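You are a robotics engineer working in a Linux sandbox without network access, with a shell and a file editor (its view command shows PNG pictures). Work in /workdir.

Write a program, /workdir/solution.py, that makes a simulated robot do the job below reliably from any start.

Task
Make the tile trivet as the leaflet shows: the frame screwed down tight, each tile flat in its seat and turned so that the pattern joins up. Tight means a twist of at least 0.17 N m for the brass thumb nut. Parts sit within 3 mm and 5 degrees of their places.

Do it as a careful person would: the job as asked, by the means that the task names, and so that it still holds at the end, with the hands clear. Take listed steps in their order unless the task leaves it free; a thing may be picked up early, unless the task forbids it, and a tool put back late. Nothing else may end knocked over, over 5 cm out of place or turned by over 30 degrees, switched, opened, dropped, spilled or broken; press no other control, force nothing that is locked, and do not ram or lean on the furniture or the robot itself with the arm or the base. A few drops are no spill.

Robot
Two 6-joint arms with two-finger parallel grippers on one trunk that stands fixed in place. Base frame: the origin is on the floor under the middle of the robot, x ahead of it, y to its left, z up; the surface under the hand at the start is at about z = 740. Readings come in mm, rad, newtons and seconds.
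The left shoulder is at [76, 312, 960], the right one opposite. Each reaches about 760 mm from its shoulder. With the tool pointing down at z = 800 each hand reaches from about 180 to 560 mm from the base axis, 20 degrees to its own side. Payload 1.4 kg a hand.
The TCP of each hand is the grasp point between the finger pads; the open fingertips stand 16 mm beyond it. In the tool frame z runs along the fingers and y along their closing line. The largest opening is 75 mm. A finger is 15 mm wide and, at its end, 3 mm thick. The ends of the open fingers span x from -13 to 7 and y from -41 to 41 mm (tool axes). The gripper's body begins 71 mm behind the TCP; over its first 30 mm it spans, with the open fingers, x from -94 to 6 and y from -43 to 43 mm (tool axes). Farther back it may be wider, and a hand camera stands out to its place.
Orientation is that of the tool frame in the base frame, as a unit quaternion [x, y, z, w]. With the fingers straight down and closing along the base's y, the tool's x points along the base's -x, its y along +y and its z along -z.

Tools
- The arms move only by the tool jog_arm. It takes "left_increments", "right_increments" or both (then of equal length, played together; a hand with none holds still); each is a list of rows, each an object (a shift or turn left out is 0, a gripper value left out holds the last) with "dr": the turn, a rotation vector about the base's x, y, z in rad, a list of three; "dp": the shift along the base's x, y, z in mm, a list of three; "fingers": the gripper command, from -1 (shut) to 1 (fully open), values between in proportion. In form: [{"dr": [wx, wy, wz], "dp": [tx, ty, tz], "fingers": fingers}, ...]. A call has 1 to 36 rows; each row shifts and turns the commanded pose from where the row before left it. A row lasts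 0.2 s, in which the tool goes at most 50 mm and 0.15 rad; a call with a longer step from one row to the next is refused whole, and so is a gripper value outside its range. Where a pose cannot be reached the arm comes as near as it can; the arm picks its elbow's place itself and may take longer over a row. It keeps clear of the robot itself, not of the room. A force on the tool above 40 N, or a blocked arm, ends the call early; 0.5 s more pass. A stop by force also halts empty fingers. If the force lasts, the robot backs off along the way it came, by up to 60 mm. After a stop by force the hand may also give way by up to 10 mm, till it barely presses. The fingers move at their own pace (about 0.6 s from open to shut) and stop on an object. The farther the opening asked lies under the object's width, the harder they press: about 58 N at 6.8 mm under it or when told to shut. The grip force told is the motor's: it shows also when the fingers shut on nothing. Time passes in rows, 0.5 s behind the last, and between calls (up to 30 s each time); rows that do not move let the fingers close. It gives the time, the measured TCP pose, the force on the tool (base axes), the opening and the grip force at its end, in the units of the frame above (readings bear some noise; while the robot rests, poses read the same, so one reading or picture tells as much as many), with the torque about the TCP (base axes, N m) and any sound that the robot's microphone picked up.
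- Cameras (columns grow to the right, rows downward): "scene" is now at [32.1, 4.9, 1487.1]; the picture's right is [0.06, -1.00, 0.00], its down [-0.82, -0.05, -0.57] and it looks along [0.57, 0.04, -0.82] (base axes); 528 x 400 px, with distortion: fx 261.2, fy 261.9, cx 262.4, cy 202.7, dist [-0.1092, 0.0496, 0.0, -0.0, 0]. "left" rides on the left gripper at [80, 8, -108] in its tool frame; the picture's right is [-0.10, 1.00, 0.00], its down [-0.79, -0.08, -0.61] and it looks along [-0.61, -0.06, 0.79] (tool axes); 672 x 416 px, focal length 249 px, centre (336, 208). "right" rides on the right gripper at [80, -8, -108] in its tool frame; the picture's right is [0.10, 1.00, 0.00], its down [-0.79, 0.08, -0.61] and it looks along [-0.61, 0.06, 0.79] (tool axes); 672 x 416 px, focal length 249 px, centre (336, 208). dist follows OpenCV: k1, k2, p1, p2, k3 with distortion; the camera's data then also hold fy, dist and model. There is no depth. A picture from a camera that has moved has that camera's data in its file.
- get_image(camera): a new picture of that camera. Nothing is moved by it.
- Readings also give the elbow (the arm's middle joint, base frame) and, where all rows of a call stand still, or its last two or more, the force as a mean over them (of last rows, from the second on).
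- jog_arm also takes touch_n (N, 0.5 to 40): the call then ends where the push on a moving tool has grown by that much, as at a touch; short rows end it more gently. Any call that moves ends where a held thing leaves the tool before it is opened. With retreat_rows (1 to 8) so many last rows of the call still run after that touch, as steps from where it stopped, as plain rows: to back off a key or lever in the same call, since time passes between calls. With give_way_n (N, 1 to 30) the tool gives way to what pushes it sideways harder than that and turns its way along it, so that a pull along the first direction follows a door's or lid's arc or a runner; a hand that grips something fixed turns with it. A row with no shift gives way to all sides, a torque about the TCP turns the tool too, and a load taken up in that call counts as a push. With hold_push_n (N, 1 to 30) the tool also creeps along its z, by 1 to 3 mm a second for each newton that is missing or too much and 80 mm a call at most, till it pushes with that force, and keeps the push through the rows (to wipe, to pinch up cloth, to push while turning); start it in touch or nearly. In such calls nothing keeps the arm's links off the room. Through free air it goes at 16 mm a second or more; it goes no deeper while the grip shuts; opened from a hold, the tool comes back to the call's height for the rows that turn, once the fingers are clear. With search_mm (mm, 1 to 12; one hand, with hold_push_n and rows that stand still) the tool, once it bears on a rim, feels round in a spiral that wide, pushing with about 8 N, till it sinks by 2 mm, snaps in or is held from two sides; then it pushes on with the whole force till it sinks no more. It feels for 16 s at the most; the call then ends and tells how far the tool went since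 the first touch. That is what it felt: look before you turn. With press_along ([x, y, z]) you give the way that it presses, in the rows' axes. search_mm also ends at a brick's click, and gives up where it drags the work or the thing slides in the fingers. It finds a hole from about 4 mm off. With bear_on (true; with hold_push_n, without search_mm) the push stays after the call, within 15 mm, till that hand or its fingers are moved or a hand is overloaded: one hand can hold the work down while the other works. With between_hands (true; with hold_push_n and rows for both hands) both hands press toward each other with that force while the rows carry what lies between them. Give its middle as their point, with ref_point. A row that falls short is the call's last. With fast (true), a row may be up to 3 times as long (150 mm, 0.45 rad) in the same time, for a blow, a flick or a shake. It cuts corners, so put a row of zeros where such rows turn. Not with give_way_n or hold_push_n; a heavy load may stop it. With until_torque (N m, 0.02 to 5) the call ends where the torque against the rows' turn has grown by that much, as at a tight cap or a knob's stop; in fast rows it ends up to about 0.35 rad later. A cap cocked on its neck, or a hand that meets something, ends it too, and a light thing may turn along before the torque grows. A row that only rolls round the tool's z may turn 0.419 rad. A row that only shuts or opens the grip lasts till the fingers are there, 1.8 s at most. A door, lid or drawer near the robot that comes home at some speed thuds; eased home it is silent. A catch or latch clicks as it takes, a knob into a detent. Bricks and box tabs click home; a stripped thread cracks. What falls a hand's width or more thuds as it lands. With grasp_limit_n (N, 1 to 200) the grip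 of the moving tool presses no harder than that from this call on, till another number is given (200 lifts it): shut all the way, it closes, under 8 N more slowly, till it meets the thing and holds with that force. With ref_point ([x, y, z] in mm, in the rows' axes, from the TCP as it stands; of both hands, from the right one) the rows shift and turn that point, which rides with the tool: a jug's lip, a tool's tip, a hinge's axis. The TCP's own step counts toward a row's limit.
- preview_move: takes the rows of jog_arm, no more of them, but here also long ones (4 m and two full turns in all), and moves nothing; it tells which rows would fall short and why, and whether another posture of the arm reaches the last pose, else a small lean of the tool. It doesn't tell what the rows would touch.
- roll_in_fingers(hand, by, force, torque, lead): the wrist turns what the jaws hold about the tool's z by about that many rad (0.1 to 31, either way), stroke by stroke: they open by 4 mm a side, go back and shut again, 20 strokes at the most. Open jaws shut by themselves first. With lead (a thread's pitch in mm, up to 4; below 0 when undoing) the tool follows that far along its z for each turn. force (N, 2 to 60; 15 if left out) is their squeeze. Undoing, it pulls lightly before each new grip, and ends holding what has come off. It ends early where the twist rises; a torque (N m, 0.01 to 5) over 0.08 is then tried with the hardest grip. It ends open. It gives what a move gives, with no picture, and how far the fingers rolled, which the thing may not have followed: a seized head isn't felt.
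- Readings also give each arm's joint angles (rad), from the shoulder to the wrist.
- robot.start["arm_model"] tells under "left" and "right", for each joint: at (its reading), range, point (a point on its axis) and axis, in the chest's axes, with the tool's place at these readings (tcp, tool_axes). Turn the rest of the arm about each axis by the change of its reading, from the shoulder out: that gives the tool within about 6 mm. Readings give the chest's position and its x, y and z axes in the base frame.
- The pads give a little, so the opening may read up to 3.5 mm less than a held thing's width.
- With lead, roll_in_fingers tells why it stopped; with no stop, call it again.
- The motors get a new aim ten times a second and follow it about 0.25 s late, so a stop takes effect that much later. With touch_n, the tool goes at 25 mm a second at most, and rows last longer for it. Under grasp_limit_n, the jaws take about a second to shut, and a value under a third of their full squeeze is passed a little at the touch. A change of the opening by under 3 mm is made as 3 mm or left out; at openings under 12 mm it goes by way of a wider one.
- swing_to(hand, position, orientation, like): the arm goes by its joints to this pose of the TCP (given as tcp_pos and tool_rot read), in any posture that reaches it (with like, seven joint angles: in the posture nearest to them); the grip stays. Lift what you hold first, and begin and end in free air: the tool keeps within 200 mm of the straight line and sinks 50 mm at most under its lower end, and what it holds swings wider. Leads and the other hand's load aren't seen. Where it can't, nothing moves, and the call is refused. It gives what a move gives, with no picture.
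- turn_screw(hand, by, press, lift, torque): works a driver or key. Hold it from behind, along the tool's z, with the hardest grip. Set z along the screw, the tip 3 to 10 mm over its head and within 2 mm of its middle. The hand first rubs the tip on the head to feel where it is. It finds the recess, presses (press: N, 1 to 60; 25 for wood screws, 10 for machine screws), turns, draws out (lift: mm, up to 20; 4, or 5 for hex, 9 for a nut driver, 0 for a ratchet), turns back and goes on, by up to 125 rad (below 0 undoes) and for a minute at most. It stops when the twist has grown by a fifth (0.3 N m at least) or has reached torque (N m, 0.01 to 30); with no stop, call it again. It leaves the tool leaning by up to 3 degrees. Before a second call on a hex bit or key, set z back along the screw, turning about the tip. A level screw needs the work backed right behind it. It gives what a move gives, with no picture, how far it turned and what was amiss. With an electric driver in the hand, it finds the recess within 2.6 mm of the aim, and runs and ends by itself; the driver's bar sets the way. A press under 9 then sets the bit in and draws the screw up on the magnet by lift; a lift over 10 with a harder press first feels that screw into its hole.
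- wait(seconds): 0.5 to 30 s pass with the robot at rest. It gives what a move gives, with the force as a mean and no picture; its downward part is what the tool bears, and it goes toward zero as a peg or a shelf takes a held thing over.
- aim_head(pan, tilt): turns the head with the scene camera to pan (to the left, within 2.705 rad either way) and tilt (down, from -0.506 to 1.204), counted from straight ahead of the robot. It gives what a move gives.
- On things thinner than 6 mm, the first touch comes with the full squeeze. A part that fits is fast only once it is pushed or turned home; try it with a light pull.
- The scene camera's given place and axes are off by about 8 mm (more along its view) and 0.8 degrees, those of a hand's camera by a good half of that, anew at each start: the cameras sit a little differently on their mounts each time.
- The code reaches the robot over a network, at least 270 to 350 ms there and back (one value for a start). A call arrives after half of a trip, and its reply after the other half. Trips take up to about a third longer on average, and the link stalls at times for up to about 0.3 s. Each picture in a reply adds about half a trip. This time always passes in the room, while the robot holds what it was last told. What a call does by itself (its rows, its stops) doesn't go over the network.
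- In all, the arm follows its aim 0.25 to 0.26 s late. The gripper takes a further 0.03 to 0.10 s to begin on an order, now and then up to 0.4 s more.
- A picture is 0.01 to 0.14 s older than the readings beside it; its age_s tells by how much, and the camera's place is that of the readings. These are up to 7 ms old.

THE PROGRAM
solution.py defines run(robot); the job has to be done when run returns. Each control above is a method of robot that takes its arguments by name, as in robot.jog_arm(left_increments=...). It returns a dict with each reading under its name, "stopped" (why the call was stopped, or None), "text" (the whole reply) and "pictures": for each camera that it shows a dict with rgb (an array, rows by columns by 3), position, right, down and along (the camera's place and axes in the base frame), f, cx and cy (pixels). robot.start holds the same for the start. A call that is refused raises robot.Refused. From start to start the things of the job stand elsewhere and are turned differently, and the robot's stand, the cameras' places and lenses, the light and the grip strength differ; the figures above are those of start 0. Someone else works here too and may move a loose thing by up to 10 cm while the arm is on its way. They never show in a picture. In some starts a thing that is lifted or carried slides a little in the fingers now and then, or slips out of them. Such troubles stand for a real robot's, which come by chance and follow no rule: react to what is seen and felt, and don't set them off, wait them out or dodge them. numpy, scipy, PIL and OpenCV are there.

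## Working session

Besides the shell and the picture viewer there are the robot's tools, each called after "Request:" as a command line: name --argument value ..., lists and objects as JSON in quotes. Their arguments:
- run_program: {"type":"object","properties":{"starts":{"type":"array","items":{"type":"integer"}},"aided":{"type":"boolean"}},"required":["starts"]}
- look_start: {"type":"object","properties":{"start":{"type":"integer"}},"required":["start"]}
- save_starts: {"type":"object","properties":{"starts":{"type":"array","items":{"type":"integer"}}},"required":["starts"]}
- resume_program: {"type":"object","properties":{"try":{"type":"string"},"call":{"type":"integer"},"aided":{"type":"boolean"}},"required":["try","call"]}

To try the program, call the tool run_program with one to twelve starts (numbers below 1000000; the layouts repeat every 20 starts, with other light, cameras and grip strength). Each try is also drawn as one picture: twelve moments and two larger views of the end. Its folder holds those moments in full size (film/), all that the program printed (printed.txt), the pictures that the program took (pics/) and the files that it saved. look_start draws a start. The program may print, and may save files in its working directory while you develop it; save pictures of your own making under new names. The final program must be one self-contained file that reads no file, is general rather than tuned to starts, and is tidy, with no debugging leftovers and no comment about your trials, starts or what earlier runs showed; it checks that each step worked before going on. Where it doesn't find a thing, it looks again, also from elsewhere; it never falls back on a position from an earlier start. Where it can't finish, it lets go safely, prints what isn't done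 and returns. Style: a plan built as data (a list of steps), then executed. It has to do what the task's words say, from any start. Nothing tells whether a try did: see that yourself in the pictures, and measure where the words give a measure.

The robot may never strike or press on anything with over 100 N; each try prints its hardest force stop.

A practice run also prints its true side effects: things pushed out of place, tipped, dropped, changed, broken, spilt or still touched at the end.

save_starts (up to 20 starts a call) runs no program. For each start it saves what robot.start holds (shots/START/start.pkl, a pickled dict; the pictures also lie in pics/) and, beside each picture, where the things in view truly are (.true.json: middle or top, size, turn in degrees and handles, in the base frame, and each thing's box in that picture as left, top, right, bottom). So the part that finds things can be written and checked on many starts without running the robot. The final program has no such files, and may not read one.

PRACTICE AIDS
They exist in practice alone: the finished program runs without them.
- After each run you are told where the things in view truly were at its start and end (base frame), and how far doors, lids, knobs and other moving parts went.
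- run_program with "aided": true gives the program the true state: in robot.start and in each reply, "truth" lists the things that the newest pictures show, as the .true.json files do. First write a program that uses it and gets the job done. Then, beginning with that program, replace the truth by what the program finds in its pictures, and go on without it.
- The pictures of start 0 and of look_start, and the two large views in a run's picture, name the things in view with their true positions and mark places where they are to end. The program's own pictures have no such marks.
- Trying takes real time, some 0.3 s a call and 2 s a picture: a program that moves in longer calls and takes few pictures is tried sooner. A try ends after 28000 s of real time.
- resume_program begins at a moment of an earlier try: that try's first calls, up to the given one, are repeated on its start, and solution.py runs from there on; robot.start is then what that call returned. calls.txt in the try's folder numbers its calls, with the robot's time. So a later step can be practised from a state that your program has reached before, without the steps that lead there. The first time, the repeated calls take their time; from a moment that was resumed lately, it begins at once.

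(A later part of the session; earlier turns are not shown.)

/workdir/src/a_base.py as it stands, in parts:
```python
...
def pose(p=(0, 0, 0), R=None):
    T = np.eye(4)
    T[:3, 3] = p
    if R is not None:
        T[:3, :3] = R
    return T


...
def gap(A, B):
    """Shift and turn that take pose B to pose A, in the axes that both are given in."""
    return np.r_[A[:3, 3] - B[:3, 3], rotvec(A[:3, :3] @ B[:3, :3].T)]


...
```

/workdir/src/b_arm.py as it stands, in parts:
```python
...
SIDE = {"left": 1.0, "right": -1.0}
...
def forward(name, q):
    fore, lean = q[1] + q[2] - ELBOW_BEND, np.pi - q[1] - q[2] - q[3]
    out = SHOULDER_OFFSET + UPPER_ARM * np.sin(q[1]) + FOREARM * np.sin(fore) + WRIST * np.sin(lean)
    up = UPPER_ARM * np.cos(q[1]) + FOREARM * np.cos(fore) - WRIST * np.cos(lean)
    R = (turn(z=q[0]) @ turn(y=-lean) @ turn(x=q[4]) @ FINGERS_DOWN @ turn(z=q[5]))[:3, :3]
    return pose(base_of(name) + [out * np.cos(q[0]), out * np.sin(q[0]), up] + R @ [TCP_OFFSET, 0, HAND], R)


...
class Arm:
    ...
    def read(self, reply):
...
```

```bash
cd /workdir; cat src/i_eyes.py src/j_work.py; cat e1.py
```

```text
# ---------------------------------------------------------------- keeping track of the bench

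PARTS_LOW, PARTS_HIGH = np.array([190.0, -700.0]), np.array([790.0, 680.0])  # where loose parts are looked for
MAT_FACES = box(MAT_X, MAT_Y, (TABLE_Z - BOARD_Z, MAT_Z - BOARD_Z), MAT)
LEAST_SCORE = {MIDDLE_TILE: 0.2, EDGE_TILE: 0.2, CORNER_TILE: 0.3, LIGHT_RAIL: 0.3, DARK_RAIL: 0.3, NUT: 0.2}


def overlap(a, b):
    """Whether two parts are too close to both be there, seen from above."""
    def spine(part):
        reach = (part.kind.size[0] - part.kind.size[1]) / 2
        return apply(part.T, np.outer(np.linspace(-reach, reach, 19), [1, 0, 0]))[:, :2]

    nearest = np.linalg.norm(spine(a)[:, None] - spine(b), axis=2).min()
    return nearest < 0.42 * (a.kind.size[1] + b.kind.size[1])


class Bench:
    """What is known of the base and the parts, and the looking that keeps it up to date."""

    def __init__(self, robot):
        self.robot = robot
        self.hands = [Hand(robot, name) for name in SIDE]
        self.board, self.scene_camera = None, None
        self.parts = []

    def loose(self, kind=None):
        return [part for part in self.parts if not part.seat and kind in (None, part.kind)]

    def obstacles(self, without=None):
        return Obstacles(fixture_boxes(self.board) + [part_box(part) for part in self.parts if part is not without])

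    def scene_view(self):
        for hand in self.hands:
            hand.park()
        return make_view(self.robot.get_image(camera="scene")["pictures"]["scene"])

    def find_board(self):
        """Finds the base from above; its known height then corrects the place of the scene camera."""
        view = self.scene_view()
        score, T = spot(view, view.camera, BOARD, BOARD_Z, PARTS_LOW, PARTS_HIGH, 1)[0]
        expected = inv(view.camera) @ T
        found = fit(view, expected, BOARD.faces + MAT_FACES, prior_in(expected, (9, 9, 9), (0.8, 0.8, 3)), COARSE, background=WOOD)
        log("board", score, T[:3, 3], found.agree, (view.camera @ found.T)[:3, 3])  # DEV
        if score < 0.4:
            raise Trouble("the base is not to be seen")
        seen = view.camera @ found.T
        self.board = pose((*seen[:2, 3], BOARD_Z)) @ turn(z=yaw_of(seen))
        self.scene_camera = self.board @ inv(found.T)
        self.find_parts(view)

    def find_parts(self, view=None):
        """Looks over the whole table for all the parts that are not fitted yet."""
        view, before = view or self.scene_view(), self.loose()
        self.parts = [part for part in self.parts if part.seat]
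        for kind, least in LEAST_SCORE.items():
            missing = kind.count - sum(part.kind is kind for part in self.parts)
            if not missing:
                continue
            top = MAT_Z + kind.size[2] + 7 * (kind in RAILS)
            for score, T in spot(view, self.scene_camera, kind, top - 2, PARTS_LOW, PARTS_HIGH, 24):
                part = Part(kind, shift(z=2) @ T)
                if score < least or len(self.loose(kind)) == missing:
                    break
                if apply(inv(self.board), T[:3, 3])[0] < MAT_X[1] + 5 and not any(overlap(part, other) for other in self.parts):
                    part.failures = max([0] + [old.failures for old in before if old.kind is kind and overlap(part, old)])
                    self.parts.append(part)
                    log("  found", kind.name, round(score, 2), T[:2, 3], round(yaw_of(T) / DEG))  # DEV

    def calibrate(self, hand):
        """Shows a hand's camera the base from several sides and learns the arm's errors from that."""
        hand.find_mount()
        mount, toward = hand.mount, bearing(hand.name, self.board[:3, 3])
        for swing, lean, back in ((0, 20, 150), (0, 12, 70), (50, 22, 70), (45, 42, 60), (0, 42, 40), (-45, 42, 60), (-50, 22, 70)):
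            azimuth = toward + swing * DEG
            for away in range(back - 60, 200, 20):
                tip = apply(pose(self.board[:3, 3]) @ turn(z=toward), (-away, 0, 50 + back / 2))
                goal = hand_pose(tip + [10 * np.cos(azimuth), 10 * np.sin(azimuth), 0], azimuth, lean * DEG)
                if hand.margin(goal) > 0.12:
                    break
            hand.travel(goal)
            view = hand.look()
            guess = search(view, inv(hand.tool @ mount) @ self.board, BOARD.faces, 64, 4, np.array([-4, 0, 4]) * DEG)
            found = fit(view, guess, BOARD.faces, loose_prior(20, 4), ((4, 5), (2, 6), (2, 4)) + FINE)
            log("cal", hand.name, swing, lean, round(found.agree, 2), found.count, show(gap(hand.tool @ mount @ found.T, self.board)))  # DEV
            if found.agree > 0.7:
                hand.sightings.append((hand.q, found))
                mount = hand.calibrate(self.board)
        log("calibration", hand.calibration * np.r_[np.full(8, 1000), 1, 1, 1], show(gap(mount, hand.mount)))  # DEV
        if len(hand.sightings) < 4:
            raise Trouble(f"the {hand.name} camera does not show the base clearly")
        hand.mount = mount

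    def backdrop(self, view, board, without=None):
        """The base and the parts near it as bodies in a camera's frame, given the base's pose in it."""
        bodies = [(board, BOARD.faces + MAT_FACES)]
        return bodies + [(board @ inv(self.board) @ part.T, part.kind.faces) for part in self.parts if part.seat and part is not without]

    def see_board(self, hand, view, loose=()):
        """The base's pose as this hand sees it now; loose are (pose, faces) pairs that lie in front of it."""
        expected = inv(view.camera) @ self.board
        guess = inv(view.camera) @ hand.board if hand.board is not None else expected
        faces, nuts = list(BOARD.faces), []
        for part in self.parts:
            if part.seat and part.kind is NUT:
                nuts.append((guess @ inv(self.board) @ part.T, NUT.faces))
            elif part.seat:
                faces += placed(inv(self.board) @ part.T, part.kind.faces)
        found = fit(view, guess, faces, loose_prior(3, 0.5), COARSE, loose, nuts, expected=expected)
        if found.agree < 0.55:
            log("  board again", round(found.agree, 2))  # DEV
            guess = search(view, expected, faces, 24, 2)
            found = fit(view, guess, faces, loose_prior(5, 1), ((4, 4),) + COARSE, loose, nuts, expected=expected)
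        trace(hand, view, "board", found)  # DEV
        if found.agree < 0.45:
            raise Trouble("the base is not where it was")
        hand.board = view.camera @ found.T
        return hand.board

    def see_part(self, hand, view, kind, T, mm, degrees, wide=False):
        """Fits a part that is expected at T, so exactly; wide also tries it some way off."""
        guess, others = inv(view.camera) @ T, self.backdrop(view, inv(view.camera) @ (self.board if hand.board is None else hand.board))
        start = guess
        if wide:
            spins = (0,) if kind is NUT else np.array([-1, 0, 1]) * (2 if kind in RAILS else 9) * DEG
            start = search(view, guess, kind.faces, 30, 2, spins)
        prior = prior_in(guess, np.full(3, mm), (degrees, degrees, 0.1 if kind is NUT else degrees))
        return fit(view, start, kind.faces, prior, COARSE if wide else FINE, others, background=WOOD, expected=guess)

    def see_held(self, hand, view):
        """Measures how the held part lies in the fingers."""
        kind, T = hand.held.kind, hand.tool @ hand.hold
        found = self.see_part(hand, view, kind, T, 1.5, 2)
        if found.agree < 0.7:
            log("  held again", round(found.agree, 2))  # DEV
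            found = max(found, self.see_part(hand, view, kind, T, 6, 10, wide=True), key=lambda f: f.agree)
        trace(hand, view, "held", found)  # DEV
        if found.agree < 0.45:
            raise Trouble(f"the {kind.name} is not to be seen in the fingers")
        hand.hold = hand.mount @ found.T

    def inspect(self, hand, part):
        """Looks at a loose part from close by, and round about if it is not there."""
        view, kind = hand.look(), part.kind
        found = self.see_part(hand, view, kind, part.T, 8, 10, wide=True)
        if found.agree < 0.62:
            log("  part again", round(found.agree, 2))  # DEV
            middle = part.T[:3, 3]
            others = [other for other in self.parts if other is not part]
            for score, T in spot(view, view.camera, kind, middle[2] + kind.size[2] / 2, middle[:2] - 170, middle[:2] + 170, 5):
                if score > 0.15 and not any(overlap(Part(kind, T), other) for other in others if other.kind is kind or kind is NUT):
                    found = max(found, self.see_part(hand, view, kind, T, 8, 10, wide=True), key=lambda f: f.agree)
        trace(hand, view, "part", found)  # DEV
        if found.agree < 0.55:
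            raise Lost(f"the {kind.name} is not where it was")
        part.T = view.camera @ found.T

# ---------------------------------------------------------------- picking up and putting down

HOVER = 45.0


def tip_tolerance(goal, mm, up):
    return tolerance(np.eye(4), (mm, mm, up), (2.5, 2.5, 2))


class Handler(Bench):
    """Carries parts about."""

    def free_spots(self, part, around):
        """Places on the bare table with room for a part and a hand, the nearest to a point first."""
        others = Obstacles([part_box(other) for other in self.parts if other is not part] + fixture_boxes(self.board)[1:])
        spots = np.array([(x, y, TABLE_Z + 6) for x in (330, 290) for y in range(-420, 421, 60)], float)
        spots = spots[others.distances(spots) > part.kind.size[1] / 2 + 35]
        return sorted(spots[:, :2], key=lambda point: norm(point - around))

    def stops(self, part, spots):
        """The options for setting a part down at these places, turned every way."""
        kind, obstacles = part.kind, self.obstacles(part)
        places = [pose((*point, TABLE_Z + kind.size[2] / 2)) @ turn(z=angle)
                  for point in spots for angle in np.arange(0, kind.period - 1e-6, np.pi / 4)]
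        return [options(self.hands, kind, T, obstacles) for T in places]

    def ways_to_take(self, part):
        return options(self.hands, part.kind, part.T, self.obstacles(part))

    def take(self, part, choose):
        """Picks a part up for the move that choose finds for it, choosing anew after a close look."""
        move = choose(part)
        for _ in range(4):
            if move.hand is None:
                raise Trouble(f"no hand can take the {part.kind.name}")
            hand, planned = move.hand, move.start @ move.grip.tool
            log("TAKE", part.kind.name, describe(move))  # DEV
            self.give_room(hand)
            hand.travel(shift(z=HOVER) @ planned, move.grip.opening)
            self.inspect(hand, part)
            move = choose(part)
            if move.hand is hand and norm(gap(move.start @ move.grip.tool, planned)[:3]) < 30:
                break
        else:
            raise Trouble(f"the {part.kind.name} keeps being somewhere else")
        log("  with", describe(move), show(gap(part.T, np.eye(4))))  # DEV
        grip = move.grip
        tool_in_part = inv(part.T) @ move.start @ grip.tool
        hand.travel(part.T @ shift(z=part.kind.size[2] + 3) @ tool_in_part, grip.opening, over=False)
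        for height, mm, up in ((part.kind.size[2] + 1, 2.5, 3), (0, 2, 0.7), (0, 2, 0.7), (0, 2, 0.8), (0, 2.5, 1)):
            before = part.T
            self.inspect(hand, part)
            if norm(gap(part.T, before)[:3]) > 12:
                raise Trouble(f"the {part.kind.name} has been moved")
            goal, weight = part.T @ shift(z=height) @ tool_in_part, tip_tolerance(part.T, mm, up)
            log("  tip off", show(gap(hand.tool @ pose(TIP), goal @ pose(TIP))))  # DEV
            if hand.miss(goal, pose(TIP), weight) < 1:
                if not height:
                    break
                goal = part.T @ tool_in_part
            if norm(gap(goal, hand.tool)[:3]) > 7:
                hand.reach(goal, step=6)
            else:
                hand.settle(goal, weight, tries=2)
        hand.set_fingers(0, rows=4)
        log("  closed", hand.opening, hand.reply[hand.name + "_finger_force"])  # DEV
        hand.held, hand.hold = part, inv(hand.tool) @ part.T
        hand.hold[1, 3] = inv(grip.tool)[1, 3]
        if hand.opening < min(grip.width, part.kind.size[1]) - 7:
            raise Trouble(f"the fingers missed the {part.kind.name}")
        hand.reach(shift(z=16) @ hand.tool, step=6)
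        self.see_held(hand, hand.look())
        log("  hold off", show(gap(hand.hold, inv(grip.tool))), hand.opening)  # DEV
        return move

    def give_room(self, hand):
        for other in self.hands:
            if other is not hand:
                other.park()

    def let_go(self, hand, room):
        """Opens by so much beyond the part and lifts the fingers off it."""
        part = hand.held
        part.T, hand.held = hand.tool @ hand.hold, None
        hand.set_fingers(min(hand.opening + 2 + room, FULL_OPENING), rows=4)
        hand.reach(shift(z=25) @ hand.tool, step=7)

    def set_down(self, hand, place):
        hand.travel(shift(z=6) @ place @ inv(hand.hold))
        self.see_held(hand, hand.look())
        hand.reach(shift(z=-1) @ place @ inv(hand.hold), step=4)
        self.let_go(hand, 10)


# ---------------------------------------------------------------- fitting parts


def seat_tolerance(kind, place, mm, up):
    if kind in RAILS:
        return tolerance(place, (mm, mm, up), (4, up * 0.6, mm * 0.6))
    return tolerance(place, (mm, mm, up), (1.8, 1.8, 15 if kind is NUT else mm * 1.3))


class Fitter(Handler):
    """Brings parts into their seats, watching part and base in the same picture."""

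    def sight(self, hand, place):
        """Where the place (in the base's frame) is now, and the held part's pose in the place's frame."""
        view = hand.look()
        self.see_held(hand, view)
        T = self.see_board(hand, view, [(inv(hand.mount) @ hand.hold, hand.held.kind.faces)]) @ place
        log("  at", show(gap(inv(T) @ hand.tool @ hand.hold, np.eye(4))), "hold", show(gap(hand.hold, np.eye(4))[:3]))  # DEV
        return T, inv(T) @ hand.tool @ hand.hold

    def line_up(self, hand, place, tip, offset, mm, up, tries=10):
        """Nudges the held part till it is seen at the offset from its place."""
        for _ in range(tries):
            T, _ = self.sight(hand, place)
            goal, weight = T @ pose(offset) @ tip @ inv(hand.hold), seat_tolerance(hand.held.kind, T, mm, up)
            if hand.miss(goal, hand.hold, weight) < 1:
                break
            if hand.margin(goal) < -0.03:
                raise Trouble(f"the {hand.held.kind.name} has turned in the fingers")
            if np.abs(hand.joints_for(goal) - hand.q).max() > 0.07:
                hand.reach(goal, step=6)
            else:
                hand.nudge(hand.best_step(goal, hand.hold, weight))
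        return T

    def lower(self, hand, T):
        """A short way straight down, in which the part may tip a little."""
        hand.nudge(hand.best_step(T @ inv(hand.hold), hand.hold, tolerance(T, (0.3, 0.3, 0.3), (3, 3, 1))))

    def insert(self, hand, seat, place, grip):
        part, kind = hand.held, seat.kind
        tip, _ = min(tipped(kind), key=lambda way: way[1] + reach_cost(hand, self.board @ place @ way[0] @ inv(hand.hold)))
        slant = tilt_of(tip)
        rest = min(7.0, drop_height(self.obstacles(part), self.board @ place @ inv(hand.hold), grip))
        rest = max(rest, 12 * np.sin(slant)) if slant < 9.5 * DEG else seat.entry - 6
        log("INSERT", seat.name, "rest", rest, "slant", slant / DEG)  # DEV
        hand.travel(self.board @ place @ shift(z=seat.entry + 9) @ tip @ inv(hand.hold))
        for attempt in range(4):
            self.line_up(hand, place, tip, (0, 0, seat.entry + 5), 1.5, 2)
            T = self.line_up(hand, place, tip, (0, 0, seat.entry + 2), 0.5, 1)
            self.lower(hand, T @ shift(z=max(seat.entry - 5, rest - 1)) @ tip)
            T, at = self.sight(hand, place)
            if apply(at @ inv(tip), corners_of(kind) * [1, kind not in RAILS, 1])[:, 2].max() < kind.size[2] / 2 + max(seat.entry - 1.5, rest + 1):
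                break
        else:
            raise Trouble(f"the {seat.name} does not go in")
        hand.reach(T @ shift(z=rest - 1) @ tip @ inv(hand.hold), step=4)
        self.sight(hand, place)
        self.let_go(hand, 5)
        self.check(hand, part, seat, place)

    def check(self, hand, part, seat, place):
        view = hand.look()
        T = (hand.board @ place)
        board = self.see_board(hand, view, [(inv(view.camera) @ T, part.kind.faces)])
        found = self.see_part(hand, view, part.kind, board @ place, 3, 4)
        trace(hand, view, "seated", found)  # DEV
        at = inv(board @ place) @ view.camera @ found.T
        log("  seated", show(gap(at, np.eye(4))), round(found.agree, 2))  # DEV
        part.T, part.seat = self.board @ place @ shift(*at[:2, 3]) @ turn(z=yaw_of(at)), seat

    def install(self, seat):
        kind = seat.kind
        for _ in range(4):
            there = options(self.hands, kind, self.board @ seat.T, self.obstacles(), seated=True)
            known_stops = functools.cache(lambda part: self.stops(part, self.free_spots(part, (330, 0))[:3]))

            def choose(part):
                return first_move(self.hands, kind, self.ways_to_take(part), there, lambda: known_stops(part))

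            part = min(self.loose(kind), key=lambda part: choose(part).cost + 3 * part.failures)
            move = self.take(part, choose)
            if move.final:
                return self.insert(move.hand, seat, inv(self.board) @ move.end, move.grip)
            self.set_down(move.hand, move.end)

def experiment(robot):
    job=Fitter(robot)
    for h in job.hands: h.take_command()
    job.find_board()
    for h in job.hands:
        job.give_room(h); job.calibrate(h)
    for seat in SEATS[:4]: job.install(seat)
    job.scene_view()
```

```bash
cd /workdir; cat src/d_models.py src/e_spot.py
```

```text
# ---------------------------------------------------------------- what the things look like (mm)

PLYWOOD, RIB, STEEL = (222, 200, 150), (200, 195, 190), (150, 148, 150)
PINE, WALNUT, BRASS, RUBBER = (215, 170, 110), (100, 62, 52), (165, 120, 25), (35, 32, 32)
WHITE, YELLOW, BLUE = (230, 230, 228), (225, 185, 35), (45, 70, 160)
GREEN, RED, CLAY = (65, 135, 80), (185, 65, 45), (135, 65, 40)

TABLE_Z, MAT_Z, BOARD_Z = 740.0, 748.0, 757.0
BOARD_HALF, PITCH, RIB_HEIGHT = 103.0, 53.2, 2.8
STUD, STUD_HEIGHT = 91.0, 21.0
MAT_X, MAT_Y = (-121, 200), (-444, 444)  # from the base's middle, as are the two battens of the rack
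BATTENS_X, BATTENS_Y, BATTEN_TOP = ((-55, -45), (45, 55)), (-354, -150), 755.0
SIGNS = list(itertools.product((-1, 1), repeat=2))


def board_faces():
    """The base in its jig, with the origin in the middle of its top."""
    half, low = BOARD_HALF, MAT_Z - BOARD_Z
    faces = box((-half, half), (-half, half), (low, 0), PLYWOOD, side_shade=0.5)
    for s in (-1, 1):
        across, along = (s * PITCH / 2 - 0.9, s * PITCH / 2 + 0.9), (-71.5, 71.5)
        faces += box(across, along, (0, RIB_HEIGHT), RIB, side_shade=0.4)
        faces += box(along, across, (0, RIB_HEIGHT), RIB, side_shade=0.4)
        faces += box((-14, 14), (s * half, s * (half + 9.5)), (low, low + 6), PINE)
    for a, b in SIGNS:
        faces += lathe(a * STUD, b * STUD, [(2.9, 0), (2.9, STUD_HEIGHT - 1.5), (2.1, STUD_HEIGHT)], STEEL, 12, side_shade=0.8)
        faces += box((a * half, a * (half + 9.5)), (b * 46, b * 74), (low, low + 6), PINE)
    return faces


def rail_faces(colour, lap):
    faces = box((-78.2, 78.2), (-12, 12), (-5.5, 5.5), colour)
    for s in (-1, 1):
        faces += box((s * 78.2, s * BOARD_HALF), (-12, 12), lap, colour)
        faces.append(Face(circle(s * STUD, 0, lap[1] + 0.05, 3.55), np.array([0, 0, 1.0]), np.float32(colour) * 0.3))
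    return faces


def nut_faces():
    head = lathe(0, 0, [(12, -4), (12, 7), (11, 8)], BRASS, 24, side_shade=0.65)
    return head + lathe(0, 0, [(10, -8), (10, -4)], BRASS, side_shade=0.3)


def tile_glaze(name, per_mm=8):
    """A tile's pattern as a bitmap, and where that lies. Outward is +x, for a corner tile +x +y."""
    image = np.zeros((52 * per_mm, 52 * per_mm, 3), np.uint8)

    def fill(outline, colour, drawn_round):
        points = [np.int32(np.rint(((outline[:, :2] + 26) * per_mm - 0.5) * 16))]
        cv2.fillPoly(image, points, colour, cv2.LINE_AA, 4)
        if drawn_round:
            cv2.polylines(image, points, True, (90, 80, 60), 1, cv2.LINE_AA, 4)

    def disc(centre, radius, colour, drawn_round=False):
        fill(circle(*centre, 0, radius, 180), colour, drawn_round)

    def leaf(centre, angle, first, last, width, colour):
        t = np.linspace(0, 1, 40)
        half = np.c_[first + (last - first) * t, width * np.sin(np.pi * t), 0 * t]
        fill(apply(shift(*centre) @ turn(z=angle), np.r_[half, half[::-1] * [1, -1, 1]]), colour, True)

    if name == "middle tile":
        image[:] = WHITE
        disc((0, 0), 24.6, GREEN)
        for quarter in np.arange(4) * np.pi / 2:
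            leaf((0, 0), quarter, 3.5, 22.1, 4.2, WHITE)
            leaf((0, 0), quarter + np.pi / 4, 5, 17.7, 2.55, WHITE)
        disc((0, 0), 4.5, YELLOW)
    else:
        hub = (-52, -52 if name == "corner tile" else 0)
        image[:] = BLUE
        for radius, colour in ((74.9, WHITE), (71.3, YELLOW), (32.7, WHITE)):
            disc(hub, radius, colour, radius < 74)
        if name == "edge tile":
            leaf((0, 0), 0, -18.8, 17.1, 8.2, WHITE)
            disc((8.5, 0), 3.9, RED)
        else:
            leaf(hub, np.pi / 4, 36.7, 73.1, 12, BLUE)
            leaf(hub, np.pi / 4, 78.2, 107.2, 5.8, WHITE)
    return image, shift(0.5 / per_mm - 26, 0.5 / per_mm - 26, 6) @ np.diag([1 / per_mm, 1 / per_mm, 1, 1])


def tile_faces(name):
    cut = 1.5 if name == "middle tile" else 0
    corners = {(a * x, b * y, z) for a, b in SIGNS for x, y in ((25, 25 - cut), (25 - cut, 25)) for z in (-6, 6)}
    return hull_faces(sorted(corners), CLAY, texture=tile_glaze(name))


def finger_points(opening):
    """For each finger the corners of its lower and of its upper half, in the tool's frame."""
    sections = [(16, -5, 0, 1.92, 1.92), (-12.9, -31.5, 0.73, 3, 7.36), (-57, -69.4, 2.85, 10, 25.76)]
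    rings = [np.array([[far, inner, z], [far, thin, z], [6, thick, z], [6, inner, z]]) for z, far, inner, thin, thick in sections]
    return [(np.r_[a, b] + [0, opening / 2, 0]) * [1, s, 1] for s in (-1, 1) for a, b in zip(rings, rings[1:])]


def finger_faces(opening):
    return [face for points in finger_points(opening) for face in hull_faces(points, RUBBER, side_shade=1)]


@dataclass(eq=False)
class Kind:
    """A kind of part, with the origin in its middle; it looks the same when turned by period."""
    name: str
    size: tuple
    period: float
    faces: list
    count: int


LIGHT_RAIL = Kind("light rail", (206, 24, 11), np.pi, rail_faces(PINE, (-5.5, 0)), 2)
DARK_RAIL = Kind("dark rail", (206, 24, 11), np.pi, rail_faces(WALNUT, (0, 5.5)), 2)
NUT = Kind("thumb nut", (24, 24, 16), 15 * DEG, nut_faces(), 4)
MIDDLE_TILE = Kind("middle tile", (50, 50, 12), np.pi / 2, tile_faces("middle tile"), 1)
EDGE_TILE = Kind("edge tile", (50, 50, 12), 2 * np.pi, tile_faces("edge tile"), 4)
CORNER_TILE = Kind("corner tile", (50, 50, 12), 2 * np.pi, tile_faces("corner tile"), 4)
RAILS, TILES = (LIGHT_RAIL, DARK_RAIL), (MIDDLE_TILE, EDGE_TILE, CORNER_TILE)
BOARD = Kind("base", (206, 206, 0), 0, board_faces(), 1)

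# ---------------------------------------------------------------- finding things anywhere in a picture

SURROUND = (160, 150, 140)  # between the mat's grey and the table's wood


def tones(rgb, blur):
    return opponent(np.log(rgb + 25), blur) * np.float32([0.7, 1, 1.5])


def from_above(view, camera, z, low, high, step):
    """The picture laid out on the level z: x runs down the rows, y along the columns."""
    x, y = (np.arange(a, b, step) for a, b in zip(low, high))
    points = apply(inv(camera), np.stack(np.broadcast_arrays(x[:, None], y, z), -1))
    pixels = view.project(points).astype(np.float32)
    clear = cv2.remap(view.clear.astype(np.uint8), pixels, None, cv2.INTER_NEAREST) * (points[..., 2] > 20)
    return cv2.remap(view.rgb, pixels, None, cv2.INTER_LINEAR), clear > 0


@functools.cache
def templates(kind, step, border=6.0):
    """A thing from straight above at many turns: turn, tones, its own mask and that with a border."""
    reach = int((np.hypot(*kind.size[:2]) / 2 + 2 * border) / step)
    height, size = 5000.0, 2 * reach + 1
    K = np.array([[height / step, 0, reach], [0, height / step, reach], [0, 0, 1]])
    camera = pose((0, 0, height), [[0, 1, 0], [1, 0, 0], [0, 0, -1]])
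    view = View(None, K, camera, np.ones((size, size), bool))
    angles = np.arange(0, kind.period - 1e-6, (4 if kind in RAILS else 15) * DEG)
    made = []
    for angle in np.arange(-20, 21, 4) * DEG if kind is BOARD else angles:
        drawn, _, owner = render(view, [(inv(camera) @ turn(z=angle), kind.faces)], 3, SURROUND)
        outside = cv2.distanceTransform((owner[1::3, 1::3] < 0).astype(np.uint8), cv2.DIST_L2, 3) * step
        made.append((angle, tones(drawn, 1.1), np.float32(outside == 0), np.float32(outside <= border)))
    return made


def spot(view, camera, kind, z, low, high, count):
    """The likeliest places of a thing whose top is near the level z, as (score, pose) pairs."""
    step = 4.0 if kind is BOARD else 3.0 if kind in RAILS else 2.0
    rgb, clear = from_above(view, camera, z, low, high, step)
    seen = tones(rgb, 0.7)
    channels = cv2.split(seen)
    squares, hidden = (seen ** 2).sum(2), 1 - clear.astype(np.float32)
    best, best_angle = np.zeros((2,) + clear.shape, np.float32)

    def total(image, kernel):
        return cv2.filter2D(image, -1, kernel, borderType=cv2.BORDER_REPLICATE)

    for angle, model, body, mask in templates(kind, step):
        area = mask.sum()
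        pattern = (model - (model * mask[..., None]).sum((0, 1)) / area) * mask[..., None]
        own = (pattern ** 2).sum()
        dot = sum(total(a, b) for a, b in zip(channels, cv2.split(pattern)))
        power = total(squares, mask) - (total(seen, mask) ** 2).sum(2) / area
        hue = (total(seen, body) - (model * body[..., None]).sum((0, 1)) * np.float32([1, 0.88, 0.7])) / body.sum()
        score = dot / np.sqrt(own * (np.maximum(power, 0) + 0.15 * own))
        score *= np.exp(-((hue / np.float32([0.8, 0.4, 0.4])) ** 2).sum(2)) * (1 - total(hidden, mask) / area)
        best_angle[score > best] = angle
        best = np.maximum(best, score)
    found = []
    for _ in range(count):
        row, col = np.unravel_index(best.argmax(), best.shape)
        T = shift(low[0] + row * step, low[1] + col * step, z - kind.size[2] / 2) @ turn(z=best_angle[row, col])
        found.append((float(best[row, col]), T))
        cv2.circle(best, (int(col), int(row)), int(0.9 * kind.size[1] / step), 0.0, -1)
    return found
```

```bash
cd /workdir; cat src/c_render.py
```

```text
# ---------------------------------------------------------------- drawing models and fitting them to pictures

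MAT, WOOD = (150, 155, 165), (170, 145, 115)


@dataclass
class Face:
    points: np.ndarray
    normal: np.ndarray
    colour: np.ndarray
    texture: np.ndarray = None


def hull_faces(points, colour, side_shade=0.55, top=None, texture=None):
    """The faces of the convex body round the points; the upward one may have its own look."""
    points = np.asarray(points, float)
    planes, faces = [], []
    for plane in ConvexHull(points).equations:
        if any(norm(plane - other) < 1e-4 for other in planes):
            continue
        planes.append(plane)
        n = plane[:3]
        ring = points[np.abs(points @ n + plane[3]) < 1e-4]
        d = ring - ring.mean(0)
        ring = ring[np.argsort(np.arctan2(d @ np.cross(n, d[0]), d @ d[0]))]
        shade = side_shade + (1 - side_shade) * max(n[2], 0)
        is_top = n[2] > 0.999
        look = np.array(top if is_top and top is not None else colour, np.float32) * shade
        faces.append(Face(ring, n, look, texture if is_top else None))
    return faces


def box(xs, ys, zs, colour, **look):
    return hull_faces(list(itertools.product(xs, ys, zs)), colour, **look)


def circle(x, y, z, radius, count=16):
    a = np.arange(count) * 2 * np.pi / count
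    return np.c_[x + radius * np.cos(a), y + radius * np.sin(a), np.full(count, z)]


def lathe(x, y, profile, colour, count=16, **look):
    return hull_faces(np.vstack([circle(x, y, z, r, count) for r, z in profile]), colour, **look)


def placed(T, faces):
    """The faces of a model, carried into another frame."""
    return [Face(apply(T, f.points), T[:3, :3] @ f.normal, f.colour,
                 None if f.texture is None else (f.texture[0], T @ f.texture[1])) for f in faces]


@dataclass
class View:
    """A picture without lens distortion; camera is where the readings put it."""
    rgb: np.ndarray
    K: np.ndarray
    camera: np.ndarray
    clear: np.ndarray

    def project(self, points):
        p = np.asarray(points) @ self.K.T
        return p[..., :2] / np.maximum(p[..., 2:], 1e-3)

    def rays(self, pixels):
        pixels = np.asarray(pixels, float)
        return np.concatenate([pixels, np.ones(pixels.shape[:-1] + (1,))], -1) @ np.linalg.inv(self.K).T

    def crop(self, left, top, right, bottom, scale=1):
        """A part of the picture, made smaller by a whole factor."""
        h, w = self.clear.shape
        left, top = int(np.clip(left, 0, w - 8 * scale)), int(np.clip(top, 0, h - 8 * scale))
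        cols = max(8, (int(min(right, w)) - left) // scale)
        rows = max(8, (int(min(bottom, h)) - top) // scale)
        part = np.s_[top:top + rows * scale, left:left + cols * scale]
        K = rescaled(self.K - [[0, 0, left], [0, 0, top], [0, 0, 0]], 1 / scale)
        rgb = cv2.resize(self.rgb[part], (cols, rows), interpolation=cv2.INTER_AREA)
        clear = cv2.resize(self.clear[part].astype(np.float32), (cols, rows), interpolation=cv2.INTER_AREA)
        return View(rgb, K, self.camera, clear > 0.99)


def rescaled(K, factor):
    return np.array([[factor, 0, (factor - 1) / 2], [0, factor, (factor - 1) / 2], [0, 0, 1]]) @ K


def make_view(picture):
    K = np.array([[picture["f"], 0, picture["cx"]], [0, picture.get("fy", picture["f"]), picture["cy"]], [0, 0, 1]])
    rgb = np.asarray(picture["rgb"], np.float32)
    if picture.get("dist") is not None:
        rgb = cv2.undistort(rgb, K, np.asarray(picture["dist"], float))
    axes = np.column_stack([picture["right"], picture["down"], picture["along"]])
    camera = pose(picture["position"], Rotation.from_matrix(axes).as_matrix())
    return View(rgb, K, camera, np.ones(rgb.shape[:2], bool))


def clip_near(points, near=12.0):
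    if points[:, 2].min() >= near:
        return points
    kept = []
    for a, b in zip(points, np.roll(points, -1, 0)):
        if a[2] >= near:
            kept.append(a)
        if (a[2] >= near) != (b[2] >= near):
            kept.append(a + (b - a) * (near - a[2]) / (b[2] - a[2]))
    return np.array(kept).reshape(-1, 3)


def render(view, bodies, fine, background):
    """Draws (pose in the camera's frame, faces) pairs.

    Gives the picture, and at fine times its size the inverse depth and the index of the body.
    """
    h, w = view.clear.shape
    K = rescaled(view.K, fine)
    K_inv = np.linalg.inv(K)
    size = np.array([w * fine, h * fine])
    nearness = np.zeros(size[::-1], np.float32)
    label = np.zeros(size[::-1], np.int16)
    colours, owners, textured = [np.float32(background)], [-1], []
    for index, (T, faces) in enumerate(bodies):
        R, t = T[:3, :3], T[:3, 3]
        eye = -R.T @ t
        for face in faces:
            offset = face.normal @ (face.points[0] - eye)
            if offset > -0.05:
                continue
            points = clip_near(face.points @ R.T + t)
            if len(points) < 3:
                continue
            pixels = points @ K[:2].T / points[:, 2:]
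            low = np.maximum(np.floor(pixels.min(0)), 0).astype(int)
            high = np.minimum(np.ceil(pixels.max(0)) + 1, size).astype(int)
            if (high <= low).any():
                continue
            part = np.s_[low[1]:high[1], low[0]:high[0]]
            u = np.arange(low[0], high[0], dtype=np.float32)
            v = np.arange(low[1], high[1], dtype=np.float32)[:, None]
            inside = convex_mask(pixels, u, v)
            a, b, c = np.float32(R @ face.normal @ K_inv / offset)
            near = a * u + (b * v + c)
            inside &= near > nearness[part]
            np.copyto(nearness[part], near, where=inside)
            np.copyto(label[part], len(colours), where=inside)
            if face.texture is not None:
                textured.append((len(colours), part, low, face.texture[0], T @ face.texture[1]))
            colours.append(face.colour)
            owners.append(index)
    image = np.take(np.array(colours).clip(0, 255).astype(np.uint8), label, axis=0)
    for number, part, low, bitmap, T in textured:
        H = (K - [[0, 0, low[0]], [0, 0, low[1]], [0, 0, 0]]) @ T[:3, [0, 1, 3]]
        inside = label[part] == number
        drawn = cv2.warpPerspective(bitmap, H, inside.shape[::-1], borderMode=cv2.BORDER_REPLICATE)
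        np.copyto(image[part], drawn, where=inside[..., None])
    image = cv2.resize(image, (w, h), interpolation=cv2.INTER_AREA).astype(np.float32)
    return image, nearness, np.take(np.array(owners, np.int8), label)


def convex_mask(corners, u, v):
    """Which pixels of the grid (u across, v down) lie in the convex polygon."""
    step = np.concatenate([corners[1:], corners[:1]]) - corners
    dv = np.where(np.abs(step[:, 1]) < 1e-9, 1e-9, step[:, 1])
    t = (v - corners[:, 1]) / dv
    crossing = corners[:, 0] + t * step[:, 0]
    hit = (t >= 0) & (t <= 1)
    first = np.where(hit, crossing, np.inf).min(1, keepdims=True).astype(np.float32)
    last = np.where(hit, crossing, -np.inf).max(1, keepdims=True).astype(np.float32)
    return (u >= first) & (u <= last)


OPPONENT = np.float32([[0.33, 0.33, 0.33], [0.6, 0, -0.6], [-0.4, 0.8, -0.4]])


def opponent(rgb, blur):
    return cv2.GaussianBlur(cv2.transform(rgb, OPPONENT), (0, 0), blur)


def profiles(image, centres, normals, reach):
    """Slope of the colour along each normal, in steps of half a pixel."""
    steps = np.arange(-2 * reach - 1, 2 * reach + 2) * 0.5
    grid = (centres[:, None] + steps[:, None] * normals[:, None]).astype(np.float32)
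    values = cv2.remap(image, grid, None, cv2.INTER_CUBIC, borderMode=cv2.BORDER_REPLICATE)
    return values[:, 2:] - values[:, :-2]


def edge_samples(drawn, spacing):
    """Points on the edges of a drawn picture, with the edges' normals."""
    gx = cv2.Sobel(drawn, cv2.CV_32F, 1, 0, scale=0.125)
    gy = cv2.Sobel(drawn, cv2.CV_32F, 0, 1, scale=0.125)
    ones = np.ones((1, 3), np.float32)
    xx, xy, yy = (cv2.transform(m, ones) for m in (gx * gx, gx * gy, gy * gy))
    energy = xx + yy
    h, w = (np.array(energy.shape) // spacing) * spacing
    cells = energy[:h, :w].reshape(h // spacing, spacing, w // spacing, spacing).swapaxes(1, 2)
    cells = cells.reshape(h // spacing, w // spacing, -1)
    row, col = np.nonzero(cells.max(2) > 16)
    best = cells[row, col].argmax(1)
    v, u = row * spacing + best // spacing, col * spacing + best % spacing
    crest = energy[v, u] > 0.6 * cv2.dilate(energy, np.ones((3, 3)))[v, u]
    xx, xy, yy = (cv2.GaussianBlur(m, (0, 0), 1.2)[v, u] for m in (xx, xy, yy))
    straight = np.hypot(xx - yy, 2 * xy) > 0.6 * (xx + yy)
    angle = 0.5 * np.arctan2(2 * xy, xx - yy)
    keep = crest & straight
    return np.c_[u, v][keep].astype(float), np.c_[np.cos(angle), np.sin(angle)][keep]


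def look_up(image, pixels):
    h, w = image.shape[:2]
    index = np.rint(pixels).astype(int)
    return image[np.clip(index[..., 1], 0, h - 1), np.clip(index[..., 0], 0, w - 1)]


def match_profiles(drawn, seen, centres, normals, outline, reach, half=3):
    """For each edge point the three best shifts along its normal, and how well they match.

    On the outline, where the ground's colour isn't known, a step to any colour counts nearly as much.
    """
    window = np.exp(-0.5 * (np.arange(-2 * half, 2 * half + 1) * 0.5 / (0.6 * half)) ** 2).astype(np.float32)
    model = profiles(drawn, centres, normals, half)
    real = profiles(seen, centres, normals, half + reach)
    weighted = model * window[:, None]
    slides = sliding_window_view(real, len(window), axis=1)
    dot = np.einsum("nkcs,nsc->nk", slides, weighted)
    shape = np.einsum("nsc,nc->ns", weighted, model[:, 2 * half]) / (np.linalg.norm(model[:, 2 * half], axis=1)[:, None] + 1e-6)
    dot = np.maximum(dot, 0.87 * outline[:, None] * np.linalg.norm(np.einsum("nkcs,ns->nkc", slides, shape), axis=2))
    power = sliding_window_view((real ** 2).sum(2), len(window), axis=1) @ window
    own = (model * weighted).sum((1, 2))[:, None]
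    score = dot / np.sqrt(own * (power + 0.02 * own + 8))
    before, at, after = score[:, :-2], score[:, 1:-1], score[:, 2:]
    peaks = np.where((at >= before) & (at > after), at, 0)
    order = np.argsort(-peaks, axis=1)[:, :3]
    before, at, after, peaks = (np.take_along_axis(m, order, 1) for m in (before, at, after, peaks))
    between = 0.5 * (before - after) / np.minimum(before - 2 * at + after, -1e-6)
    return (order + 1 + np.clip(between, -0.5, 0.5)) * 0.5 - reach, np.maximum(peaks, 0)


@dataclass
class Edges:
    """Edge points of a model (camera frame) and where the picture shows such edges."""
    pixels: np.ndarray
    normals: np.ndarray
    points: np.ndarray
    shifts: np.ndarray
    scores: np.ndarray


def find_edges(view, T, faces, others, reach, fine, background, spacing=3):
    drawn, nearness, owner = render(view, [(T, faces)] + list(others), fine, background)
    drawn = opponent(drawn, 0.9)
    pixels, normals = edge_samples(drawn, spacing)
    sides = (pixels[:, None] + np.array([-1.5, 0, 1.5])[:, None] * normals[:, None] + 0.5) * fine - 0.5
    near = look_up(nearness, sides)
    front = near.argmax(1)[:, None]
    owners = look_up(owner, sides)
    mine = np.take_along_axis(owners, front, 1)[:, 0] == 0
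    clear = cv2.erode(view.clear.astype(np.uint8), np.ones((5, 5)), borderValue=0)
    keep = mine & (look_up(clear, pixels) > 0)
    if keep.sum() < 8:
        return None
    pixels, normals = pixels[keep], normals[keep]
    points = view.rays(pixels) / near.max(1)[keep, None]
    shifts, scores = match_profiles(drawn, opponent(view.rgb, 0.6), pixels, normals, owners[keep].any(1), reach)
    scores = scores * (look_up(clear, pixels[:, None] + shifts[..., None] * normals[:, None]) > 0)
    return Edges(pixels, normals, points, shifts, scores)


def edge_jacobian(view, points, normals, origin):
    """Pixels along each normal for a shift of the body and a turn about its origin."""
    z = points[:, 2:]
    g = normals * [view.K[0, 0], view.K[1, 1]]
    g = np.c_[g, -(g * points[:, :2] / z).sum(1)] / z
    return np.c_[g, np.cross(points - origin, g)]


@dataclass
class Fit:
    """A pose in the camera's frame, its covariance, and the share of edge points that agree."""
    T: np.ndarray
    cov: np.ndarray
    agree: float = 0.0
    count: int = 0
    points: np.ndarray = None
    hits: np.ndarray = None

    def spread(self, point=(0, 0, 0)):
        """Standard deviation (mm) of a point of the body, in its worst direction."""
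        J = np.c_[np.eye(3), np.cross(self.T[:3, :3] @ np.asarray(point, float), np.eye(3))]
        return float(np.sqrt(np.linalg.eigvalsh(J @ self.cov @ J.T)[-1]))


def solve_edges(view, edges, T, expected, prior, reach):
    """The pose that agrees with most matched edges; prior is the information about expected."""
    local = apply(inv(T), edges.points)
    quality = edges.scores ** 4
    trust = min(1.0, (30 / len(local)) ** 0.5) / 0.45 ** 2
    for width in np.geomspace(max(reach * 0.6, 0.8), 0.6, 10):
        points = apply(T, local)
        slid = ((view.project(points) - edges.pixels) * edges.normals).sum(1)
        error = edges.shifts - slid[:, None]
        weight = quality * np.exp(-0.5 * (error / width) ** 2)
        weight /= weight.sum(1, keepdims=True) + 0.15
        J = edge_jacobian(view, points, edges.normals, T[:3, 3])
        scale = trust * (0.6 / width) ** 2
        information = scale * (J.T * weight.sum(1)) @ J + prior
        pull = scale * J.T @ (weight * error).sum(1) + prior @ gap(expected, T)
        T = moved(T, np.linalg.solve(information, pull))
    hits = ((np.abs(error) < 1.0) & (edges.scores > 0.6)).any(1)
    return Fit(T, np.linalg.inv(information), float(hits.mean()), len(hits), local, hits)


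def extent(view, T, faces, margin):
    points = apply(T, np.vstack([f.points for f in faces]))
    if points[:, 2].min() < 12:
        return 0, 0, view.clear.shape[1], view.clear.shape[0]
    pixels = view.project(points)
    return (*(pixels.min(0) - margin), *(pixels.max(0) + margin))


def loose_prior(mm, degrees):
    return np.diag(1 / np.r_[np.full(3, mm), np.full(3, degrees * DEG)] ** 2)


def fit(view, T, faces, prior, passes, others=(), fixed_to_it=(), background=MAT, expected=None):
    """Moves a model (pose T in the camera's frame) till its edges lie on the picture's.

    Each pass gives the factor by which the picture is made smaller and the reach in its pixels.
    """
    expected = T if expected is None else expected
    result = Fit(T, np.linalg.inv(prior))
    for number, (scale, reach) in enumerate(passes):
        part = view.crop(*extent(view, result.T, faces, (reach + 6) * scale), scale)
        fine = 3 if number == len(passes) - 1 else 2
        spacing = 3 if part.clear.size > 6000 else 2
        carried = result.T @ inv(T)
        around = list(others) + [(carried @ place, shape) for place, shape in fixed_to_it]
        edges = find_edges(part, result.T, faces, around, reach, fine, background, spacing)
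        if edges is None:
            return Fit(T, np.linalg.inv(prior))
        result = solve_edges(part, edges, result.T, expected, prior, reach)
    return result


def features(rgb, clear):
    """Colour edges of like strength whatever the light."""
    image = opponent(np.log(rgb + 25), 0.8) * np.float32([0.6, 1, 1])
    g = np.dstack([cv2.Sobel(image, cv2.CV_32F, 1, 0, scale=0.125), cv2.Sobel(image, cv2.CV_32F, 0, 1, scale=0.125)])
    g /= np.sqrt((g ** 2).sum(2, keepdims=True) + 0.03 ** 2)
    return g * cv2.erode(clear.astype(np.uint8), np.ones((3, 3)))[..., None]


def correlate(image, template):
    return sum(cv2.matchTemplate(np.ascontiguousarray(image[..., c:c + 3]), np.ascontiguousarray(template[..., c:c + 3]),
                                 cv2.TM_CCORR) for c in (0, 3))


def search(view, T, faces, reach, scale, spins=(0,), background=MAT):
    """Swings a model about the camera to where, within reach pixels, it looks most like the picture."""
    part = view.crop(*extent(view, T, faces, reach + 4 * scale), scale)
    pad = reach // scale
    seen = np.pad(features(part.rgb, part.clear), ((pad, pad), (pad, pad), (0, 0)))
    best = (-1, T)
    for spin in spins:
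        trial = T @ turn(z=spin)
        drawn, _, owner = render(part, [(trial, faces)], 2, background)
        if owner.max() < 0:
            continue
        template = features(drawn, np.ones_like(part.clear))
        score = correlate(seen, template) / ((template ** 2).sum() + 1e-6)
        v, u = np.unravel_index(score.argmax(), score.shape)
        if score[v, u] > best[0]:
            centre = np.argwhere(owner == 0).mean(0)[::-1] / 2
            a, b = (r / norm(r) for r in part.rays([centre, centre + [u - pad, v - pad]]))
            best = (score[v, u], turn(*np.cross(a, b)) @ trial)
    return best[1]
```

```bash
cd /workdir; cat hdr.py; cat > kfit.py <<'EOF'
exec(open('hdr.py').read())
import glob
D=[]
for f in sorted(glob.glob('runs/00[6-9]*/rec.pkl')):
    try: r=pickle.load(open(f,'rb'))
    except Exception as e: print(f,e); continue
    if not isinstance(r,dict): continue
    for n,k,c in r['calls']:
        if not isinstance(c,dict) or n!='jog_arm': continue
        name='left' if 'left_increments' in k else 'right'; s=SIDE[name]
        a=np.array(c[name+'_joint angles']); q=np.array([-s * a[0], a[1], a[3], a[4], s * (a[5] - np.pi / 2), -s * a[6]])
        D.append((name,q,pose(c[name + "_tcp_pos"], Rotation.from_quat(c[name + "_tool_rot"]).as_matrix()),f))
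print(len(D), D[0][1], r['calls'][5][2]['right_joint angles'], r['calls'][5][2]['right_tcp_pos'], r['calls'][5][2]['right_tool_rot'])
np.set_printoptions(precision=3)
E=np.array([gap(T,forward(n,q)) for n,q,T,f in D]); E[:,3:]*=1e3
print(E.mean(0),E.std(0))
names=['UPPER_ARM','FOREARM','ELBOW_BEND','WRIST','HAND','TCP_OFFSET','SHOULDER_OFFSET']
x0=np.array([globals()[n] for n in names])
def res(x):
    for n,v in zip(names,x0+x[:7]): globals()[n]=v
    return np.concatenate([gap(T,pose(x[7:10]*[1,SIDE[n],1])@forward(n,q+x[10:16]*[SIDE[n],1,1,1,SIDE[n],SIDE[n]]))*[1,1,1,500,500,500] for n,q,T,f in D[::2]]+[x*np.r_[.3,.3,100,.3,.3,.3,.3,.3,.3,.3,[100]*6]])
s=least_squares(res,np.zeros(16)); print(s.x[:7]+x0,s.x[7:10],s.x[10:]*1e3, s.fun[:-16].reshape(-1,6).std(0))
# near singular moves
for f in glob.glob('runs/009*/rec.pkl'):
    r=pickle.load(open(f,'rb'))
    for n,name,q0,cs,q1,e in r['moves']:
        if q1[2]<.7: print(f[5:16],n,name,round(q1[2],3),'cmd-q0',((cs[-1]-q0)*1e3).round(0),'q1-cmd',((q1-cs[-1])*1e3).round(0),len(cs))
EOF
python3 kfit.py | head -80
```

```text
import glob as _g
for _f in sorted(_g.glob('/workdir/src/*.py')): exec(compile(open(_f).read(),_f,'exec'))
import pickle,json,sys
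np.set_printoptions(precision=2,suppress=True,linewidth=170)
exec(compile(open('/workdir/devlib.py').read(),'/workdir/devlib.py','exec'))Traceback (most recent call last):
  File "/workdir/kfit.py", line 13, in <module>
    print(len(D), D[0][1], r['calls'][5][2]['right_joint angles'], r['calls'][5][2]['right_tcp_pos'], r['calls'][5][2]['right_tool_rot'])
                           ~~~~~~~~~~~~~~~~^^^^^^^^^^^^^^^^^^^^^^
KeyError: 'right_joint angles'
```

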